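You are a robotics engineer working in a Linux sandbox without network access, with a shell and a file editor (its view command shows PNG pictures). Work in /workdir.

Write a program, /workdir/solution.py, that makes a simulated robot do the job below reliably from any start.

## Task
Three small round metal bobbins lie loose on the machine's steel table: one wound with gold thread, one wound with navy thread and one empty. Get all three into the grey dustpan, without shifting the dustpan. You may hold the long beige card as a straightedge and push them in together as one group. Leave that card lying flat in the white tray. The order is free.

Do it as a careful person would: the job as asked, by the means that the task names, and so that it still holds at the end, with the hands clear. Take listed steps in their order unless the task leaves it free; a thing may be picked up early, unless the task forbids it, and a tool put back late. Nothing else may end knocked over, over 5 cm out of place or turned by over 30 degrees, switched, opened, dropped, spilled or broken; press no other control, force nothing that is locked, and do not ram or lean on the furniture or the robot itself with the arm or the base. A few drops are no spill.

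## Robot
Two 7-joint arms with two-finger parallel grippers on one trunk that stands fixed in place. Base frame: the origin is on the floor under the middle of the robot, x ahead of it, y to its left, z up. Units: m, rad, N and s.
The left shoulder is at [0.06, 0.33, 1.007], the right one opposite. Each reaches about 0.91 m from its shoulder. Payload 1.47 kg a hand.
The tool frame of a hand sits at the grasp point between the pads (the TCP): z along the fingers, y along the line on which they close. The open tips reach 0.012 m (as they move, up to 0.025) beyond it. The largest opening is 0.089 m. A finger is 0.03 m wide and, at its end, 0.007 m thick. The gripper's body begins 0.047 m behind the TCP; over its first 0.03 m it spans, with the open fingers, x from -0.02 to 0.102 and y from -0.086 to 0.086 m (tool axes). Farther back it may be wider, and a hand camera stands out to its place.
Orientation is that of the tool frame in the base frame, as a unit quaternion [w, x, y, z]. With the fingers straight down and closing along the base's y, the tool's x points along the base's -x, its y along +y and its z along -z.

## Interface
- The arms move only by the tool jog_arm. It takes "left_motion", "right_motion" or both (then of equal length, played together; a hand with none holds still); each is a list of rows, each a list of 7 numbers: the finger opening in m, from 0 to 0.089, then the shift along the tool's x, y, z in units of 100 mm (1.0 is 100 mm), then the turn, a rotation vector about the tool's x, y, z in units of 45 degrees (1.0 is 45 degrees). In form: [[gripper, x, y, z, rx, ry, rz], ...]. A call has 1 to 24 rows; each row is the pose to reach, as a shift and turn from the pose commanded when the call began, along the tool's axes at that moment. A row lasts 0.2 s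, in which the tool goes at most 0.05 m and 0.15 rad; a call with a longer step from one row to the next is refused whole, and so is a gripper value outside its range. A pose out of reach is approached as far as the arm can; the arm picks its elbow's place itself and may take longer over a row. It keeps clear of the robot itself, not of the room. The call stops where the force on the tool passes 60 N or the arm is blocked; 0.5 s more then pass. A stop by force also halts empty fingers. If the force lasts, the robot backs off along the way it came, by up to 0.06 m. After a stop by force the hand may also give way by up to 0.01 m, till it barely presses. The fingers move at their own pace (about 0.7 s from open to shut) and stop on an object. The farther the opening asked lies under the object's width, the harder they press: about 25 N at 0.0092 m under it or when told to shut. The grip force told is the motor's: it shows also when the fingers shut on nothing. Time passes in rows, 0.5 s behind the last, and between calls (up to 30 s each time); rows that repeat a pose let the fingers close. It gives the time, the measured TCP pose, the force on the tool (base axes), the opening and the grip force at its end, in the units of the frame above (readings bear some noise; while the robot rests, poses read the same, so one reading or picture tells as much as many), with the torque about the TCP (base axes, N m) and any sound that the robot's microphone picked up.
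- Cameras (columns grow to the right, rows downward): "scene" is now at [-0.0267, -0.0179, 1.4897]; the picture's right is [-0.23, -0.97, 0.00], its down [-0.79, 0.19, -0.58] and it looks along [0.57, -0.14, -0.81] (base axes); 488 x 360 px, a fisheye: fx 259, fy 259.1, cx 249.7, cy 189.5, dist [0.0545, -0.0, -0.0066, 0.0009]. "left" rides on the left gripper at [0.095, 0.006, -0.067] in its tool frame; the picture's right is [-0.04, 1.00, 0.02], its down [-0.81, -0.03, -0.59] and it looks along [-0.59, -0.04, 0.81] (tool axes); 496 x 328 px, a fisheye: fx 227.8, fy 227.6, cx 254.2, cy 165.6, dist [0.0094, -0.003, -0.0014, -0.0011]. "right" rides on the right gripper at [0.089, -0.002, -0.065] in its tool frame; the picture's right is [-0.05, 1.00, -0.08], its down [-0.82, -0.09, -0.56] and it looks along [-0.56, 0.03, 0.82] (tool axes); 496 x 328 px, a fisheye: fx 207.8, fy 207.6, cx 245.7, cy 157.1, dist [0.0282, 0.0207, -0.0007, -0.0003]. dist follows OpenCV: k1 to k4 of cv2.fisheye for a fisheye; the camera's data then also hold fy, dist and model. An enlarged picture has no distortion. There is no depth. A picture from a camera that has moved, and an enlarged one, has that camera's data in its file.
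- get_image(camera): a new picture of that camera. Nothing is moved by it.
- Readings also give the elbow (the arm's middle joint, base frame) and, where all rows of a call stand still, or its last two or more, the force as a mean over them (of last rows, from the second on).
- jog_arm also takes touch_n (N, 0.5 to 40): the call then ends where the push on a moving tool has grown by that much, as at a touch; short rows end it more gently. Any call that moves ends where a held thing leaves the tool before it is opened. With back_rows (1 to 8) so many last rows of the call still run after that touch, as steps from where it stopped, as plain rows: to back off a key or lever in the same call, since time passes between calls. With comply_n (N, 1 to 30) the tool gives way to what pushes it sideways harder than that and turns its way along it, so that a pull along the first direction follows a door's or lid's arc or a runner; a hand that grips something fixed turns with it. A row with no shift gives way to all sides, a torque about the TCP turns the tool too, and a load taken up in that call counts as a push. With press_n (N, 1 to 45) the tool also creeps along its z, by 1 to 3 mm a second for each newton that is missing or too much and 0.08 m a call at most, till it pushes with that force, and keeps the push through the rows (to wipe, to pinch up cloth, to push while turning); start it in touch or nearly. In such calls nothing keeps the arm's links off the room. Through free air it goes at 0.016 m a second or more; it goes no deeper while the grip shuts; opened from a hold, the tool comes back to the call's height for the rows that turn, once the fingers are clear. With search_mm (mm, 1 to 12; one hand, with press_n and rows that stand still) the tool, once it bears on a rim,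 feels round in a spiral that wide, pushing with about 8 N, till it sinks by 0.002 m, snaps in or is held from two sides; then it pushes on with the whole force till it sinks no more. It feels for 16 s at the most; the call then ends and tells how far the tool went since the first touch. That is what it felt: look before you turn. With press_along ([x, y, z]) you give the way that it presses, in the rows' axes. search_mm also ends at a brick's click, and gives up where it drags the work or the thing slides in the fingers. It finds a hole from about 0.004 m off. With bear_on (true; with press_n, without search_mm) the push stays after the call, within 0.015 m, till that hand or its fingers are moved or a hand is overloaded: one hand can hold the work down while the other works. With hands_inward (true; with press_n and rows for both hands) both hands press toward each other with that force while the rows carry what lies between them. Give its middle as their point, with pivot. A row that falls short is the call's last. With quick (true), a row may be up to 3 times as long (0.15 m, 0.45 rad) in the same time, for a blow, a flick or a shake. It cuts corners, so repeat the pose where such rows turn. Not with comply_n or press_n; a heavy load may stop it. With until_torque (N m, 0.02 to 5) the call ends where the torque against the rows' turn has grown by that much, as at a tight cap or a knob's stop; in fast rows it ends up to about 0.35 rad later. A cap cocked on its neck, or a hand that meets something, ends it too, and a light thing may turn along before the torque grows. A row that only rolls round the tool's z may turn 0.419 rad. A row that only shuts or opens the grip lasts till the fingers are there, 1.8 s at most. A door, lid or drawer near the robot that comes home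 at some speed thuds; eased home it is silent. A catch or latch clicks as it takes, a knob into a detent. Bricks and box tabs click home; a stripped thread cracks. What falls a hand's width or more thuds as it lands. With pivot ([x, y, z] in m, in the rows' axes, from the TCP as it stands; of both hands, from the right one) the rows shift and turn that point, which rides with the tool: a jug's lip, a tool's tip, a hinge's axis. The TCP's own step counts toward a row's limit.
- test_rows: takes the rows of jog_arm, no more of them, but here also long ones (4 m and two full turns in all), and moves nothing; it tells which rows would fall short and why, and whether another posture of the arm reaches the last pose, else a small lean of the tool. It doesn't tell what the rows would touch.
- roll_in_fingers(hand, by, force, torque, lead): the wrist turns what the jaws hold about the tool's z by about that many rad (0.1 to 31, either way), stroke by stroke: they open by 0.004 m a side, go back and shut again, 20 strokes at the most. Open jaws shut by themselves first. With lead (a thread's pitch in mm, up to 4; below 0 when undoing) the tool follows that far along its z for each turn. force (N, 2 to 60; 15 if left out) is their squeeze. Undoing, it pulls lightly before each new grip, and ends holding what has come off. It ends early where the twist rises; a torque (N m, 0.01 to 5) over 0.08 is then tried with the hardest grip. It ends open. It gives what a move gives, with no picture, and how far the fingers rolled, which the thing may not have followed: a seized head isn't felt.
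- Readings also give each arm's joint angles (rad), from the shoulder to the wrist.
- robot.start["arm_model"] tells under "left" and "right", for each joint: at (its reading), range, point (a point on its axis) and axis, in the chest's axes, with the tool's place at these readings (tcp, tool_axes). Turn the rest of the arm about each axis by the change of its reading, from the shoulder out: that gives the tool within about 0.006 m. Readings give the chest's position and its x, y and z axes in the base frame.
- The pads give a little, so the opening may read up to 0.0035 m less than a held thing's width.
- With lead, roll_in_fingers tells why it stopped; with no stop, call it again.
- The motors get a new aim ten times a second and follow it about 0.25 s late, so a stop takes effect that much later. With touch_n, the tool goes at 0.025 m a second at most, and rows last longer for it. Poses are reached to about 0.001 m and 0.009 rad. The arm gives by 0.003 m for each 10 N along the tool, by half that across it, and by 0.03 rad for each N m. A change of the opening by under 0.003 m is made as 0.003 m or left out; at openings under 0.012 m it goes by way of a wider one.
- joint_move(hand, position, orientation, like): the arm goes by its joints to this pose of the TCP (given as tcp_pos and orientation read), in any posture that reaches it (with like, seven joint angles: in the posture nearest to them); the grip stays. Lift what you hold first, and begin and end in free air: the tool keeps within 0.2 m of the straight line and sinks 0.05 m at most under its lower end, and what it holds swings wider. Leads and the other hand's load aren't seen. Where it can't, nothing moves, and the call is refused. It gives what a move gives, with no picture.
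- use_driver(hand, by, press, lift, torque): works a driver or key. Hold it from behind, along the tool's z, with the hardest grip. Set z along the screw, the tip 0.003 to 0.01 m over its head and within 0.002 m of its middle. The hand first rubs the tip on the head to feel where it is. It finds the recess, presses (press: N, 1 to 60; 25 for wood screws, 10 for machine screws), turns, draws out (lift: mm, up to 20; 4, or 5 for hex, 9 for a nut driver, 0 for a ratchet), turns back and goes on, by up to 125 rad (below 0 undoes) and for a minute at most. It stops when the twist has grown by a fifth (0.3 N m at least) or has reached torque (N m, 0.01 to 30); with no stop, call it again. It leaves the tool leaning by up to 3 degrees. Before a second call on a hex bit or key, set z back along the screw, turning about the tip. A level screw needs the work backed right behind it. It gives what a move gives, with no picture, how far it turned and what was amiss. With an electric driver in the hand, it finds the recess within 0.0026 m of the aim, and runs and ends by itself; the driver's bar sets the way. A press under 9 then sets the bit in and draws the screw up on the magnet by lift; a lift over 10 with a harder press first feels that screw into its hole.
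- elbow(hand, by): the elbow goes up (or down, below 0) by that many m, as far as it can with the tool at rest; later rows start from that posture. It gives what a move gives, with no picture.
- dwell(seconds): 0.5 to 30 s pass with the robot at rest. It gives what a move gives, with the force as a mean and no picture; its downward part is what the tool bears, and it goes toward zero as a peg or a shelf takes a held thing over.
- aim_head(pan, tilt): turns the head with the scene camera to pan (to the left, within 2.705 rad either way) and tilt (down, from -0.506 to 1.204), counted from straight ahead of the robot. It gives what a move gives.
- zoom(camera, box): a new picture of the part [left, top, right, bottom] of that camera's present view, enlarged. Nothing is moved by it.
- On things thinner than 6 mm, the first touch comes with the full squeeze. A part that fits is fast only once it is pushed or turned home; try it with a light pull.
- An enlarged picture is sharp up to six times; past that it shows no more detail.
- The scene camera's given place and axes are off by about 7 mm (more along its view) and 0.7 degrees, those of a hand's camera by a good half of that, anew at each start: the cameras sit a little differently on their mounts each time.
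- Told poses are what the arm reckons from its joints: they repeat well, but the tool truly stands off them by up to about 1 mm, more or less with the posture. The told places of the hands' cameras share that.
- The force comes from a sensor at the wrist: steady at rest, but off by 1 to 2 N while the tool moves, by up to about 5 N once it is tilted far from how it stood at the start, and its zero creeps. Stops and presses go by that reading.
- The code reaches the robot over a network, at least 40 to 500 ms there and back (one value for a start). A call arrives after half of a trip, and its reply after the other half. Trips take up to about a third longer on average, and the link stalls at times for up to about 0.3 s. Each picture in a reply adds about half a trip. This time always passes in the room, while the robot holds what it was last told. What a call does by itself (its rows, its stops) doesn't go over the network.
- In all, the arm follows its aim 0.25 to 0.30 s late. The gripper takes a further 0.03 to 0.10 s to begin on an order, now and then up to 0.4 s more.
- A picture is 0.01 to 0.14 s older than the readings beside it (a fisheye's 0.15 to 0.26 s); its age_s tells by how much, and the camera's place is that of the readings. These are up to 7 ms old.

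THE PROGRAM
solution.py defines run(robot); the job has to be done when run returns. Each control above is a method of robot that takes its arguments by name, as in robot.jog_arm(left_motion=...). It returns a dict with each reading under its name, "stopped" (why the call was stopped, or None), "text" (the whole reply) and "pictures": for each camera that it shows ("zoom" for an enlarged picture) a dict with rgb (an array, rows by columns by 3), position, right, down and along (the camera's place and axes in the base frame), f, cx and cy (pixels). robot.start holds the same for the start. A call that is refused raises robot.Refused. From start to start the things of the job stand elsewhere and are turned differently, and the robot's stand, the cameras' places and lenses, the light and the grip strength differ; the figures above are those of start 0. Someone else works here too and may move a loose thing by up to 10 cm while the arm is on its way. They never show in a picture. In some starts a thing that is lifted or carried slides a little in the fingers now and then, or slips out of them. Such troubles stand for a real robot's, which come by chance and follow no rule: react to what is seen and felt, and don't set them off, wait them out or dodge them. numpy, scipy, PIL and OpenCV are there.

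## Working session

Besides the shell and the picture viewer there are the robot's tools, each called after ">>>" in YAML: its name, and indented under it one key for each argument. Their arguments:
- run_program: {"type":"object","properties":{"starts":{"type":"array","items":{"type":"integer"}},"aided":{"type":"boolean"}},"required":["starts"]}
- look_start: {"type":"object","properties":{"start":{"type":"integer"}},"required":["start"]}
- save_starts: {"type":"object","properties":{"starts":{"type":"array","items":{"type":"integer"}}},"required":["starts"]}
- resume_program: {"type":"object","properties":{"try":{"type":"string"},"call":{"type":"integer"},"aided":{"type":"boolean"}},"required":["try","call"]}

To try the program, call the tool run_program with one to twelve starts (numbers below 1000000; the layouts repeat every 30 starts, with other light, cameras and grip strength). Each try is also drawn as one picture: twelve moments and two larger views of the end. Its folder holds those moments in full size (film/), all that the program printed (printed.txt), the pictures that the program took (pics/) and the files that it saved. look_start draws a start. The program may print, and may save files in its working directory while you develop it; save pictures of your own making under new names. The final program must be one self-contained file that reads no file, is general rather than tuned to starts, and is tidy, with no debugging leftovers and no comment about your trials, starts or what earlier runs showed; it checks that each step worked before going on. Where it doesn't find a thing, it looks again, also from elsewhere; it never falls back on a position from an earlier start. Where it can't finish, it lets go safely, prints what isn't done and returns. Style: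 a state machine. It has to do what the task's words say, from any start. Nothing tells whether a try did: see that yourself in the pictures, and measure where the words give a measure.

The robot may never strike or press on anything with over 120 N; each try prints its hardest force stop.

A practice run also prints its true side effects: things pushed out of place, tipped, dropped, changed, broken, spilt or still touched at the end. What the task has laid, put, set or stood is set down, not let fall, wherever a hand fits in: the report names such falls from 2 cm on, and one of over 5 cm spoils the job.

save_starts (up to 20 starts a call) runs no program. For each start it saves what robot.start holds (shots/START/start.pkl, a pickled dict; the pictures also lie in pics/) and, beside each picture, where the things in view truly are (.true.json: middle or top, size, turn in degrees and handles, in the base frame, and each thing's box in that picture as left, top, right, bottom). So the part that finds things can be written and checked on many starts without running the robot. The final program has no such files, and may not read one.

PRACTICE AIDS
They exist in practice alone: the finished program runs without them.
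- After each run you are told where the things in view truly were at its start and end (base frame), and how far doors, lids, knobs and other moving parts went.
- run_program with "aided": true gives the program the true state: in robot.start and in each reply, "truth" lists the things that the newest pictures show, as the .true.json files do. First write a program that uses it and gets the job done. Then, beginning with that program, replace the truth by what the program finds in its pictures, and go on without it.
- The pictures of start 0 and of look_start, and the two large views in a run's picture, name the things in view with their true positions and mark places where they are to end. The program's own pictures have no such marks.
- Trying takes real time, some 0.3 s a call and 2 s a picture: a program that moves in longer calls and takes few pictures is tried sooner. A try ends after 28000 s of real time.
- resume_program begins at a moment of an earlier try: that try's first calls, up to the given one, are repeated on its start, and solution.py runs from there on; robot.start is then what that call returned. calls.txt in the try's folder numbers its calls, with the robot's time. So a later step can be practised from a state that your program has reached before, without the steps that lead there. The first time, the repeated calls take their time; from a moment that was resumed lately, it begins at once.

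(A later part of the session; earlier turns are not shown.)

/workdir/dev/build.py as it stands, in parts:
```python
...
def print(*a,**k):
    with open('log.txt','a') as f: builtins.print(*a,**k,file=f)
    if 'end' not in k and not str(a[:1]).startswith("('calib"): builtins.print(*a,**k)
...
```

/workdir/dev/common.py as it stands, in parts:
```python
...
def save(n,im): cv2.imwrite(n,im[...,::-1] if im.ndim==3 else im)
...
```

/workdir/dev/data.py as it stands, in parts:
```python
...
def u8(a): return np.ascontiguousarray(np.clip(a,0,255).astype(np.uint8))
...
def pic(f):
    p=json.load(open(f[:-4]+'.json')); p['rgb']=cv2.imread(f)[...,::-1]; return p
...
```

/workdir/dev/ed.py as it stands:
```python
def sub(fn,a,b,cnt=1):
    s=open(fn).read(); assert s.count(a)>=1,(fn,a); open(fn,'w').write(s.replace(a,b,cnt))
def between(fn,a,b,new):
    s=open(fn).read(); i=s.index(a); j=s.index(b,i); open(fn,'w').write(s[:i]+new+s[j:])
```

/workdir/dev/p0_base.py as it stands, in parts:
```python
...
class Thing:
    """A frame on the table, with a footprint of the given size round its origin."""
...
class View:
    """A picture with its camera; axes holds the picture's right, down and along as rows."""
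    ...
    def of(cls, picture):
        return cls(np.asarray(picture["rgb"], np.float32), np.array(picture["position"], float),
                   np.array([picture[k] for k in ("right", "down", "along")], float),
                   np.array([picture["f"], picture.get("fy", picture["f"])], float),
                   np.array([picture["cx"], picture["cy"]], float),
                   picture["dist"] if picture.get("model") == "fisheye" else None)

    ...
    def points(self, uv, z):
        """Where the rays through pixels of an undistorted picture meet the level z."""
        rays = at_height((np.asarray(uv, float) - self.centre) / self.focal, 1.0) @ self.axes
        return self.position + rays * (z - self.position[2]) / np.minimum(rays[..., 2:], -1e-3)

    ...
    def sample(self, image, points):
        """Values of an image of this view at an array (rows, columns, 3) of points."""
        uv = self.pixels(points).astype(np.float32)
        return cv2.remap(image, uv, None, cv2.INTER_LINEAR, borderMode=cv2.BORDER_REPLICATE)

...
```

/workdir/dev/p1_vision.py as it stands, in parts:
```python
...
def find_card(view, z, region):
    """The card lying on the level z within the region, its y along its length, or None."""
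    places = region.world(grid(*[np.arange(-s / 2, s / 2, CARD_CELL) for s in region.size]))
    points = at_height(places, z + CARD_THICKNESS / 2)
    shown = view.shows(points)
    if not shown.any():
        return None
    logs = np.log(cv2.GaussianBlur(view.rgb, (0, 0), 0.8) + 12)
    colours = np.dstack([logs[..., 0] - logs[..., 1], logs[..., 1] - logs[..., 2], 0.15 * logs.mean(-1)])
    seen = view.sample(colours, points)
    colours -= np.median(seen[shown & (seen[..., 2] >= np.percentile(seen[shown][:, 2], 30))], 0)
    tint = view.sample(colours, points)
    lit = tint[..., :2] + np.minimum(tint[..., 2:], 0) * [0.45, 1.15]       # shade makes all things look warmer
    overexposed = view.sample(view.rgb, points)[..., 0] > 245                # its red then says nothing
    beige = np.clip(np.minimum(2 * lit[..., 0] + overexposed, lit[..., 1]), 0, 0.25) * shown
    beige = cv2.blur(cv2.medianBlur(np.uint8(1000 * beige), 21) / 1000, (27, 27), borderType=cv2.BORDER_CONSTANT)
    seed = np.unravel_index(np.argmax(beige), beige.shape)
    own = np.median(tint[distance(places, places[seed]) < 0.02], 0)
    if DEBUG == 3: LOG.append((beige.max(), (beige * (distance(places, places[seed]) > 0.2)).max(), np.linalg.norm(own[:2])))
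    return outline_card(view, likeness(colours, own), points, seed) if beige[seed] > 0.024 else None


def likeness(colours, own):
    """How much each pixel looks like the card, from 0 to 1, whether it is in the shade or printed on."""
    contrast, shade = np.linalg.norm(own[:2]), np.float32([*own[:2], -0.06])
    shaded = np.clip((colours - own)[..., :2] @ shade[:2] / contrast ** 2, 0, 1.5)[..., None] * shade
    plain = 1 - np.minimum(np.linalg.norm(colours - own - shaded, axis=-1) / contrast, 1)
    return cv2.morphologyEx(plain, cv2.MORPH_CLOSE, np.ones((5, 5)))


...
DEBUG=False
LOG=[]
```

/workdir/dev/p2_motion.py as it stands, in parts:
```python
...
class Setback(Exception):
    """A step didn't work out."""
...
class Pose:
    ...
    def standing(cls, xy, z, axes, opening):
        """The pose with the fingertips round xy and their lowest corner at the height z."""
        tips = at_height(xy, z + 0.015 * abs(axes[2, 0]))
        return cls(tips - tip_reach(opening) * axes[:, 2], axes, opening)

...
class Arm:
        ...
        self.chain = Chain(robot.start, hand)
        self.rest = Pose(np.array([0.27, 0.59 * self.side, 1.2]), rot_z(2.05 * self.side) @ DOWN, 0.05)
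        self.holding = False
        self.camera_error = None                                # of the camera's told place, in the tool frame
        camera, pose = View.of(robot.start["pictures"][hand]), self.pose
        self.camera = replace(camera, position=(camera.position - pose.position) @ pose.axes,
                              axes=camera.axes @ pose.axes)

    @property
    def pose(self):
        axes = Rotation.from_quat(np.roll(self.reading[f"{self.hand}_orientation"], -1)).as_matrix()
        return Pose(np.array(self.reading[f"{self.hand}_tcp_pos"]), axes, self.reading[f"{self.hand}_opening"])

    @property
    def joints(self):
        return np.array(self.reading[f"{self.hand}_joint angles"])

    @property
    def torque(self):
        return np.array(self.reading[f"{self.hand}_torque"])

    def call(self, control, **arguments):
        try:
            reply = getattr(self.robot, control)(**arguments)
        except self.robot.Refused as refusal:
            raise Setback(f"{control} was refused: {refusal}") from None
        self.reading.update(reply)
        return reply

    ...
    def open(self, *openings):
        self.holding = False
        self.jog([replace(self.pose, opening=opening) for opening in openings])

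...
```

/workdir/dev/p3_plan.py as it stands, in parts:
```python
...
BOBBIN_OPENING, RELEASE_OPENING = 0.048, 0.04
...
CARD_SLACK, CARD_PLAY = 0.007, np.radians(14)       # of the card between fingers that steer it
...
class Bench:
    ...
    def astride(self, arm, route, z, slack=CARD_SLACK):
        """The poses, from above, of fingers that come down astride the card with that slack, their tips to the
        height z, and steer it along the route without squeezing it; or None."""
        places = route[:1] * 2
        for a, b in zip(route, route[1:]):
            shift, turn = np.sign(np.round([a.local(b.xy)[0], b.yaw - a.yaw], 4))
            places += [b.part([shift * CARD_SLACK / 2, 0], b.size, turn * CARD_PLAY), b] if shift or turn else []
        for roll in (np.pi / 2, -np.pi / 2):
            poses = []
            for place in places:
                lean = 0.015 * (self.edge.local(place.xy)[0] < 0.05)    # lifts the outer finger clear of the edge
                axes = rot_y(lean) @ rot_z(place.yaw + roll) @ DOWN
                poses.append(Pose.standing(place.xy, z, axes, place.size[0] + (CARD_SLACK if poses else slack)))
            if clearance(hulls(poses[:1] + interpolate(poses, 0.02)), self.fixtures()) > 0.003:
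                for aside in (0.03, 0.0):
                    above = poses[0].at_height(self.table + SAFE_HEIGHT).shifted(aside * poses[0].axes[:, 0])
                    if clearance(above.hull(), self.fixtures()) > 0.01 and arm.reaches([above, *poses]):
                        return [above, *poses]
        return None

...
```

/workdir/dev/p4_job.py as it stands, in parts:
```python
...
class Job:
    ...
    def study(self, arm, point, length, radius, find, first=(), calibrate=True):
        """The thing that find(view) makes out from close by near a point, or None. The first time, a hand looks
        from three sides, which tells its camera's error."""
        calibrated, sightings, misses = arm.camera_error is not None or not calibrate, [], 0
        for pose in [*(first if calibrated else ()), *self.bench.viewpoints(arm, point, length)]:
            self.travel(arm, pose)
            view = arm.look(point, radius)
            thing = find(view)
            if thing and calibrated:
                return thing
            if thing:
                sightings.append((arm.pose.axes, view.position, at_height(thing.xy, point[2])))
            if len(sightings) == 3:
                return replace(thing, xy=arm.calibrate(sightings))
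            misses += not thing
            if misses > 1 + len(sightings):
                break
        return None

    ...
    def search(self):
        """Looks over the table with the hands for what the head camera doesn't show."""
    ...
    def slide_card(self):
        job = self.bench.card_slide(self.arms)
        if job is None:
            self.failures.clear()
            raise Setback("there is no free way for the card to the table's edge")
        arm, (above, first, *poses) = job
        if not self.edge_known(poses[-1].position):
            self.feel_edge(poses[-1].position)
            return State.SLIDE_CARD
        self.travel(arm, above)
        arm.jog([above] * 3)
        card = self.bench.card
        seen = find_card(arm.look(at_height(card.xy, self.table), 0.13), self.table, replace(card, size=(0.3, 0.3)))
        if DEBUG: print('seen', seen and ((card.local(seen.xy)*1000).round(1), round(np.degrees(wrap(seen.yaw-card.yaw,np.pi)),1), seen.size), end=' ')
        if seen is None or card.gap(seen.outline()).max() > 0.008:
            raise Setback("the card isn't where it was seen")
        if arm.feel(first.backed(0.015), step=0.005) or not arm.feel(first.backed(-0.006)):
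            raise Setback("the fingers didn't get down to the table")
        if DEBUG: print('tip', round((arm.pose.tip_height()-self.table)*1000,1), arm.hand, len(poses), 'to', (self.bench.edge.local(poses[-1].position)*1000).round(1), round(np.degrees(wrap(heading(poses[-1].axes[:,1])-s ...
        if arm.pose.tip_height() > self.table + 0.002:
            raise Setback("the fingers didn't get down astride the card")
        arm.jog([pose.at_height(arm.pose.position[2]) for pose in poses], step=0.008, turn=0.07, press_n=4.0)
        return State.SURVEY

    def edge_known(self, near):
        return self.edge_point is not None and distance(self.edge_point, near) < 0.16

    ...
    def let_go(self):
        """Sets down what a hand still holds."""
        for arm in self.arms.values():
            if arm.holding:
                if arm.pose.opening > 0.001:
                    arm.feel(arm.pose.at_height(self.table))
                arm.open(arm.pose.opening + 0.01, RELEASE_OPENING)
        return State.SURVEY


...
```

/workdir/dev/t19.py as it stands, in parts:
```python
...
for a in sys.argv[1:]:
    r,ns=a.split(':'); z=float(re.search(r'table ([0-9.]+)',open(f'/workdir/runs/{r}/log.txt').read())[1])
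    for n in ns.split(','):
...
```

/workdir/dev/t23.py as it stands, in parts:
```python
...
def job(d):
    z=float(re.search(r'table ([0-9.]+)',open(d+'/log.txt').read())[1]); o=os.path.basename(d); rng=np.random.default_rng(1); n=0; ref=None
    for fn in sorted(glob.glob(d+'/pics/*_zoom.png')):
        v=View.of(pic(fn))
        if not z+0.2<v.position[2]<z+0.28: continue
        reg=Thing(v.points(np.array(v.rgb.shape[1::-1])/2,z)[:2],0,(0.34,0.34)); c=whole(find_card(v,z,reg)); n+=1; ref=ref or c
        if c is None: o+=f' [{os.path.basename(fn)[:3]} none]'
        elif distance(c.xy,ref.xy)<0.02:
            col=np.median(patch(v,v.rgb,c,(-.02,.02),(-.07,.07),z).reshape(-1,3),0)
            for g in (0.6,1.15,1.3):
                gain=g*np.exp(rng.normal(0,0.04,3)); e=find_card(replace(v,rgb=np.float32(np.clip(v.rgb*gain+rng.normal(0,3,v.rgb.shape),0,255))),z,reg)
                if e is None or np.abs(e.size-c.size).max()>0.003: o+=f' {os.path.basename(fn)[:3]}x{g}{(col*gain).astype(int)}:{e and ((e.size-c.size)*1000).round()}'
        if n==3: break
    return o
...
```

```bash
cd /workdir/dev && export OMP_NUM_THREADS=1 && python3 - <<'EOF'
from ed import *
sub('p3_plan.py','''                poses.append(Pose.standing(place.xy, z, axes, place.size[0] + (CARD_SLACK if poses else slack)))
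''','''                poses.append(Pose.standing(place.xy, z, axes, place.size[0] + (CARD_SLACK if poses else slack)))
            poses += [replace(poses[-1], opening=poses[-1].opening + 0.009)] * 2    # frees a card that sits askew
''')
sub('p4_job.py','''        """Sets down what a hand still holds."""
        for arm in self.arms.values():
            if arm.holding:
''','''        """Sets down what a hand still holds, or what is caught between its fingers."""
        for arm in self.arms.values():
            if arm.holding or arm.squeeze > 2.5:
''')
sub('p4_job.py','''                arm.open(arm.pose.opening + 0.01, RELEASE_OPENING)''','''                arm.open(arm.pose.opening + 0.01, max(arm.pose.opening + 0.012, RELEASE_OPENING))''')
sub('p2_motion.py','''    def call(self''','''    @property
    def squeeze(self):
        return self.reading[f"{self.hand}_grasp_force"]

    def call(self''')
sub('p4_job.py','''step=0.008, turn=0.07, press_n=4.0)
''','''step=0.008, turn=0.07, press_n=4.0)
        if DEBUG: print('open', arm.pose.opening, round(poses[-1].opening,4), arm.squeeze, end=' ')
        if arm.squeeze > 2.5:
            raise Setback("the card is caught between the fingers")
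''')
EOF
cat > t11.py <<'EOF'
from t2 import *
import inspect,re,p1_vision
src=inspect.getsource(find_card).replace("    if DEBUG == 3","    ims.append(np.hstack([u8(view.sample(view.rgb,points)),*[u8(np.dstack([a]*3)) for a in (100+tint[...,0]*800,100+tint[...,1]*400,beige*1500,255*view.sample(likeness(colours,own),points))]])); print(seed,own,beige.max(),view.sample(view.rgb,points)[seed])\n    if DEBUG == 3")
ims=[]; exec(src); p1_vision.DEBUG=2
for a in sys.argv[1:]:
    r,ns=a.split(':'); z=float(re.search(r'table ([0-9.]+)',open(f'/workdir/runs/{r}/log.txt').read())[1])
    for n in ns.split(','):
        n,g=(n+'x1').split('x')[:2]
        v=View.of(pic(f'/workdir/runs/{r}/pics/{int(n):03d}_zoom.png')); LOG.clear(); v.rgb=np.clip(v.rgb*float(g),0,255)
        print(n,find_card(v,z,Thing(v.points(np.array(v.rgb.shape[1::-1])/2,z)[:2],0,(0.34,0.34)))); print(np.array(LOG))
save('a.png',np.vstack(ims))
EOF
python3 t11.py 025_start14:96 019_start73:100x1.3 025_start128:105x1.3
```

```text
(np.int64(132), np.int64(137)) [0.034 0.021 0.037] 0.02036762688614542 [255.    218.781 200.781]
96 None
[]
(np.int64(103), np.int64(135)) [ 0.092  0.128 -0.004] 0.1205048010973936 [250.395 227.627 196.544]
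100 Thing(xy=array([0.48 , 0.082]), yaw=np.float64(0.05226008485628597), size=array([0.065, 0.189]))
[[0.6   0.335 0.921 0.065 0.109]
 [0.5   0.335 0.994 0.065 0.11 ]
 [0.4   0.274 0.897 0.065 0.177]
 [0.3   0.291 0.956 0.065 0.189]
 [0.2   0.292 1.017 0.065 0.189]]
(np.int64(116), np.int64(142)) [ 0.051  0.153 -0.008] 0.1427860082304526 [253.895 240.866 204.786]
105 Thing(xy=array([ 0.546, -0.056]), yaw=np.float64(-0.07901706664564578), size=array([0.071, 0.208]))
[[0.6   0.338 0.802 0.071 0.208]
 [0.5   0.338 0.921 0.071 0.208]
 [0.4   0.338 0.941 0.071 0.208]
 [0.3   0.338 0.955 0.071 0.208]
 [0.2   0.338 0.966 0.071 0.208]]
```

View /workdir/dev/a.png

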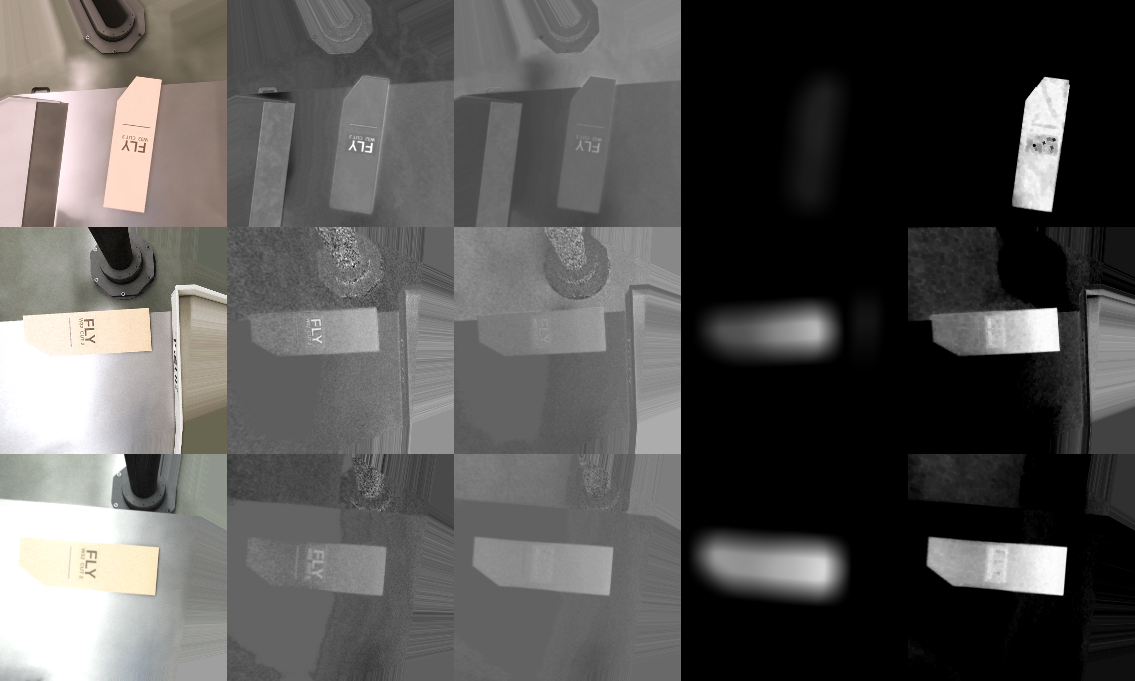

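```bash
cd /workdir/dev && export OMP_NUM_THREADS=1 && python3 - <<'EOF'
from ed import *
sub('p1_vision.py','np.minimum(tint[..., 2:], 0) * [0.45, 1.15]       #','np.minimum(tint[..., 2:], 0.02) * [0.45, 1.15]    #')
sub('p1_vision.py','beige[seed] > 0.024','beige[seed] > 0.025')
sub('p4_job.py','misses > 1 + len(sightings):','misses > 1 + len(sightings) + self.setbacks[self.part]:')
EOF
timeout 575 python3 t12.py '025*' '022*' '019*' | sed 's/oldbad [0-9]*//g' | cut -c1-230
```

```text
019_start100 [0.138 0.005 0.135] [0.149 0.047 0.149] none 0.014 | n6   | n5  
019_start66 [0.101 0.003 0.125] [0.135 0.033 0.138] none 0.068 | n18   | n5  
019_start67 [0.097 0.002 0.132] [0.129 0.038 0.141] none 0.009 | n8   | n5  
019_start69 [0.114 0.013 0.14 ] [0.155 0.036 0.154] none 0.023 | n6   | n5  
019_start71 [0.129 0.    0.149] [0.172 0.047 0.176] none 0.008 | n22   | n5  
019_start72 [0.096 0.003 0.127] [0.132 0.029 0.133] none 0.000 | n8   | n5  
019_start73 [0.119 0.    0.156] [0.148 0.061 0.153] none 0.015 | n6   | n5  
019_start90 [0.119 0.014 0.157] [0.145 0.038 0.159] none 0.002 | n7   | n5  
019_start91 [0.124 0.005 0.154] [0.148 0.037 0.155] none 0.008 | n10   | n5  
019_start92 [0.129 0.    0.155] [0.152 0.036 0.151] none 0.046 | n8   | n5  
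019_start94 [0.13  0.007 0.152] [0.162 0.038 0.162] none 0.007 | n6   | n5  
019_start98 [0.097 0.004 0.118] [0.119 0.047 0.113] none 0.002 | n22   | n5  
022_start14 [0.042 0.    0.041] [0.085 0.049 0.104] none 0.063 | n15  096:None->[ 61.7 199.1] 099:None->[ 61.  199.5] 103:None->[ 63.6 199.9] 204:[ 45.2 215.2]->None 240:[ 45.4 215.8]->None 276:[ 56.7 147.1]->None 309:None->[ 45.4
022_start16 [0.153 0.01  0.183] [0.17  0.045 0.175] none 0.000 | n8  182:[ 74.6 206.3]->[ 74.3 200.5] | n5  
022_start17 [0.076 0.    0.116] [0.119 0.039 0.128] none 0.002 | n11   | n5  
022_start18 [0.138 0.003 0.17 ] [0.191 0.055 0.194] none 0.004 | n11   | n5  
022_start19 [0.103 0.027 0.131] [0.118 0.042 0.136] none 0.003 | n10   | n5  
022_start20 [0.111 0.014 0.149] [0.148 0.035 0.149] none 0.074 | n13   | n5  
022_start21 [0.125 0.016 0.151] [0.15  0.046 0.149] none 0.002 | n37  263:[ 69.  204.7]->[ 69.1 217.1] 274:[ 68.8 214.9]->[ 69.4 229.2] 276:[ 68.9 215. ]->[ 68.8 206.8] 285:[ 68.7 210.3]->[ 69.  218.8] 289:[ 69.2 215.3]->[ 69. 207
022_start23 [0.123 0.041 0.139] [0.14  0.041 0.155] none 0.030 | n12   | n5  
022_start24 [0.109 0.004 0.141] [0.15  0.053 0.161] none 0.050 | n15   | n5  
022_start26 [0.126 0.014 0.188] [0.146 0.041 0.145] none 0.018 | n14   | n5  
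022_start27 [0.122 0.005 0.143] [0.165 0.044 0.181] none 0.000 | n13   | n5  
022_start29 [0.121 0.009 0.153] [0.172 0.05  0.181] none 0.006 | n11   | n5  
025_start105 [0.163 0.006 0.204] [0.191 0.035 0.195] none 0.011 | n12   | n5  
025_start110 [0.145 0.018 0.195] [0.176 0.044 0.184] none 0.069 | n6   | n5  
025_start112 [0.126 0.005 0.173] [0.091 0.04  0.15 ] none 0.000 | n8   | n5  P168:[ 60.8 207.5]->[ 54.  164.8]
025_start114 [0.113 0.001 0.158] [0.146 0.033 0.159] none 0.008 | n9   | n5  
025_start115 [0.099 0.    0.137] [0.085 0.052 0.111] none 0.009 | n30  176:[ 71.  216.6]->[ 70.7 208.9] 226:None->[ 51.8 233.3] | n5  P168:None->None P262:None->[ 52.4 190.4]
025_start118 [0.067 0.017 0.182] [0.038 0.034 0.05 ] none 0.012 | n28  144:[ 73.8 143.3]->[ 74.7 154.2] 175:[ 80.8 154.9]->[ 77.3 151.8] 177:[ 76.4 170.7]->[ 72.5 168.1] 179:[ 85.8 121.3]->[ 77.6 123.8] 181:[ 79.7 141.7]->[ 79.1 1
025_start123 [0.146 0.016 0.175] [0.183 0.047 0.189] none 0.019 | n8  165:[ 67.6 183.6]->[ 67.8 162.1] | n5  P180:None->None
025_start125 [0.112 0.    0.136] [0.153 0.042 0.154] none 0.004 | n10   | n5  
025_start128 [0.123 0.018 0.152] [0.158 0.043 0.161] none 0.002 | n6   | n5  
025_start14 [0.042 0.    0.072] [0.077 0.04  0.105] none 0.008 | n20  096:None->[ 62.1 199.5] 109:None->[ 60.2 197.9] 121:None->[ 61.5 198.8] 166:None->[ 62.4 200.9] 178:None->[ 60.5 198.6] 180:None->[ 61.9 199.9] 190:None->[ 61.2
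025_start21 [0.122 0.018 0.147] [0.151 0.043 0.151] none 0.005 | n16  177:[ 44.8 228.7]->None 184:[ 61.7 228.3]->None | n5  
025_start71 [0.128 0.    0.149] [0.165 0.048 0.165] none 0.007 | n10   | n5  
```

```bash
cd /workdir/dev && ls -la && wc -l p*.py && cat build.py && cat x3.py && cat lg.sh
```

```text
total 16840
drwxr-xr-x 3 agent agent    4096 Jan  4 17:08 .
drwxr-xr-x 7 agent agent    4096 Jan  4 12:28 ..
-rw-r--r-- 1 agent agent  683869 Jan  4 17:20 a.png
-rw-r--r-- 1 agent agent  888078 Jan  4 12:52 b.png
-rw-r--r-- 1 agent agent  525221 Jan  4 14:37 b1.png
-rw-r--r-- 1 agent agent  727316 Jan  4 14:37 b2.png
-rw-r--r-- 1 agent agent 1619285 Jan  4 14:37 b3.png
-rw-r--r-- 1 agent agent     922 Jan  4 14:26 build.py
-rw-r--r-- 1 agent agent    1718 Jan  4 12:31 common.py
-rw-r--r-- 1 agent agent    1145 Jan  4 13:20 data.py
-rw-r--r-- 1 agent agent     228 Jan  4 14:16 ed.py
-rw-r--r-- 1 agent agent   46289 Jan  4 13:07 edges.pkl
-rw-r--r-- 1 agent agent     709 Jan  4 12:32 k1.py
-rw-r--r-- 1 agent agent    1757 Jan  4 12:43 k2.py
-rw-r--r-- 1 agent agent    1378 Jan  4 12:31 kin.py
-rwxr-xr-x 1 agent agent     219 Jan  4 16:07 lg.sh
-rw-r--r-- 1 agent agent    2089 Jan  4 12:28 lib0.py
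-rw-r--r-- 1 agent agent    1301 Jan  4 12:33 lib1.py
-rw-r--r-- 1 agent agent     287 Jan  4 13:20 m.py
-rw-r--r-- 1 agent agent 2888788 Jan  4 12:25 m0.png
-rw-r--r-- 1 agent agent 2986149 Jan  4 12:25 m1.png
-rw-r--r-- 1 agent agent     584 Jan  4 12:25 m1.py
-rw-r--r-- 1 agent agent 2917904 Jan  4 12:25 m2.png
drwxr-xr-x 2 agent agent    4096 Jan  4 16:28 old
-rw-r--r-- 1 agent agent    5916 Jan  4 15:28 p0_base.py
-rw-r--r-- 1 agent agent   17479 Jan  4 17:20 p1_vision.py
-rw-r--r-- 1 agent agent   12081 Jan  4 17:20 p2_motion.py
-rw-r--r-- 1 agent agent   24155 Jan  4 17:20 p3_plan.py
-rw-r--r-- 1 agent agent   23586 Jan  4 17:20 p4_job.py
-rw-r--r-- 1 agent agent 3593831 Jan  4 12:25 s0.png
-rw-r--r-- 1 agent agent   67606 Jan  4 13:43 solution_dbg_backup.py
-rw-r--r-- 1 agent agent    1893 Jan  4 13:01 t1.py
-rw-r--r-- 1 agent agent     907 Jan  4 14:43 t10.py
-rw-r--r-- 1 agent agent     890 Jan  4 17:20 t11.py
-rw-r--r-- 1 agent agent    1937 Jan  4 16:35 t12.py
-rw-r--r-- 1 agent agent     513 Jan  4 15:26 t13.py
-rw-r--r-- 1 agent agent    1121 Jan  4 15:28 t14.py
-rw-r--r-- 1 agent agent    1453 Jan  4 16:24 t15.py
-rw-r--r-- 1 agent agent    2402 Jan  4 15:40 t16.py
-rw-r--r-- 1 agent agent     674 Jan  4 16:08 t17.py
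-rw-r--r-- 1 agent agent     672 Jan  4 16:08 t18.py
-rw-r--r-- 1 agent agent     672 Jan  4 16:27 t19.py
-rw-r--r-- 1 agent agent    2236 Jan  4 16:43 t2.py
-rw-r--r-- 1 agent agent    1121 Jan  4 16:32 t20.py
-rw-r--r-- 1 agent agent    1071 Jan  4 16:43 t21.py
-rw-r--r-- 1 agent agent     437 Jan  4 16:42 t22.py
-rw-r--r-- 1 agent agent    1279 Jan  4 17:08 t23.py
-rw-r--r-- 1 agent agent     656 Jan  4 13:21 t3.py
-rw-r--r-- 1 agent agent     840 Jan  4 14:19 t4.py
-rw-r--r-- 1 agent agent     373 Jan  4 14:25 t5.py
-rw-r--r-- 1 agent agent    1094 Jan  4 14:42 t6.py
-rw-r--r-- 1 agent agent     551 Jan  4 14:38 t7.py
-rw-r--r-- 1 agent agent     956 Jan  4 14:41 t8.py
-rw-r--r-- 1 agent agent     507 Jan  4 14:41 t9.py
-rw-r--r-- 1 agent agent     296 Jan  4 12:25 tab.py
-rw-r--r-- 1 agent agent     773 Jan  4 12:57 v1.py
-rw-r--r-- 1 agent agent     421 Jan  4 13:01 v2.py
-rw-r--r-- 1 agent agent    1083 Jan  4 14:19 x1.py
-rw-r--r-- 1 agent agent     221 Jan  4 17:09 x2.py
-rw-r--r-- 1 agent agent    1132 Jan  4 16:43 x3.py
-rw-r--r-- 1 agent agent    1968 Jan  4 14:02 xs.py
  156 p0_base.py
  300 p1_vision.py
  247 p2_motion.py
  410 p3_plan.py
  475 p4_job.py
 1588 total
import sys,re
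parts=[open('/workdir/dev/p0_base.py').read().rstrip('\n')+'\n']
for n in ('p1_vision','p2_motion','p3_plan','p4_job'):
    parts.append(open(f'/workdir/dev/{n}.py').read().split('#CUT\n')[1].strip('\n')+'\n')
s='\n\n'.join(parts)
s=''.join(l for l in s.splitlines(True) if '#DEV' not in l)
if 'debug' in sys.argv:
    s=''.join(l for l in s.splitlines(True) if not re.search(r"if DEBUG: print\('(pan|tray|card|edge', \[)",l))
    s+='\nDEBUG=True\nnp.set_printoptions(precision=4,suppress=True,linewidth=200)\n'
    s+='''
import builtins
def print(*a,**k):
    with open('log.txt','a') as f: builtins.print(*a,**k,file=f)
    if 'end' not in k and not str(a[:1]).startswith("('calib"): builtins.print(*a,**k)
'''
    for a in sys.argv[2:]: s+=open(a).read()
else: s=''.join(l for l in s.splitlines(True) if 'if DEBUG' not in l)
open('/workdir/solution.py','w').write(s); print(len(s.splitlines()),'lines')

plain_lay=Job.lay_card
def lay_card(self):
    if getattr(self,'dropped',False): return plain_lay(self)
    self.dropped=True
    arm,(carry,lay),b=self.left,self.load,self.bench
    g=arm.pose; loc=(at_height(b.card.xy,b.table)-g.position)@g.axes
    path=interpolate(carry,0.02,0.1)
    ks=[k for k,p in enumerate(path) if (lambda gap:gap.max()>0.005 and gap.min()<-0.012)(b.tray.gap(Thing((p.position+p.axes@loc)[:2],heading(p.axes[:,2]),b.card.size).outline()))]
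    k=int(np.random.default_rng(int(self.table*1e6)).choice(ks)); print('RELEASE',k,ks,end=' ')
    arm.jog(carry[:1],step=0.004); arm.jog(path[:k+1],step=0.021,turn=0.11)
    arm.open(0.02,0.03,0.03)
    raise Setback('practice release')
Job.lay_card=lay_card
import pickle
def dumping(name):
    plain=getattr(Job,name)
    def f(self):
        try: return plain(self)
        finally:
            b=self.bench; t=lambda x:x and (x.xy,x.yaw,x.size)
            with open('bench.pkl','ab') as o: pickle.dump((name,self.left.reading['time_s'],b.table,t(b.edge),t(b.pan),t(b.tray),t(b.card)),o)
    setattr(Job,name,f)
dumping('inspect_rim'); dumping('slide_card')
#!/bin/bash
# usage: lg.sh RUN FROM_PATTERN [N]
sed -n "/$2/,\$p" /workdir/runs/$1/log.txt | grep -v '^$' | grep -v '^LET_GO' | grep -v '^SURVEY' | sed 's/array//g; s/np.float64//g' | cut -c1-${4:-220} | head -${3:-14}
```

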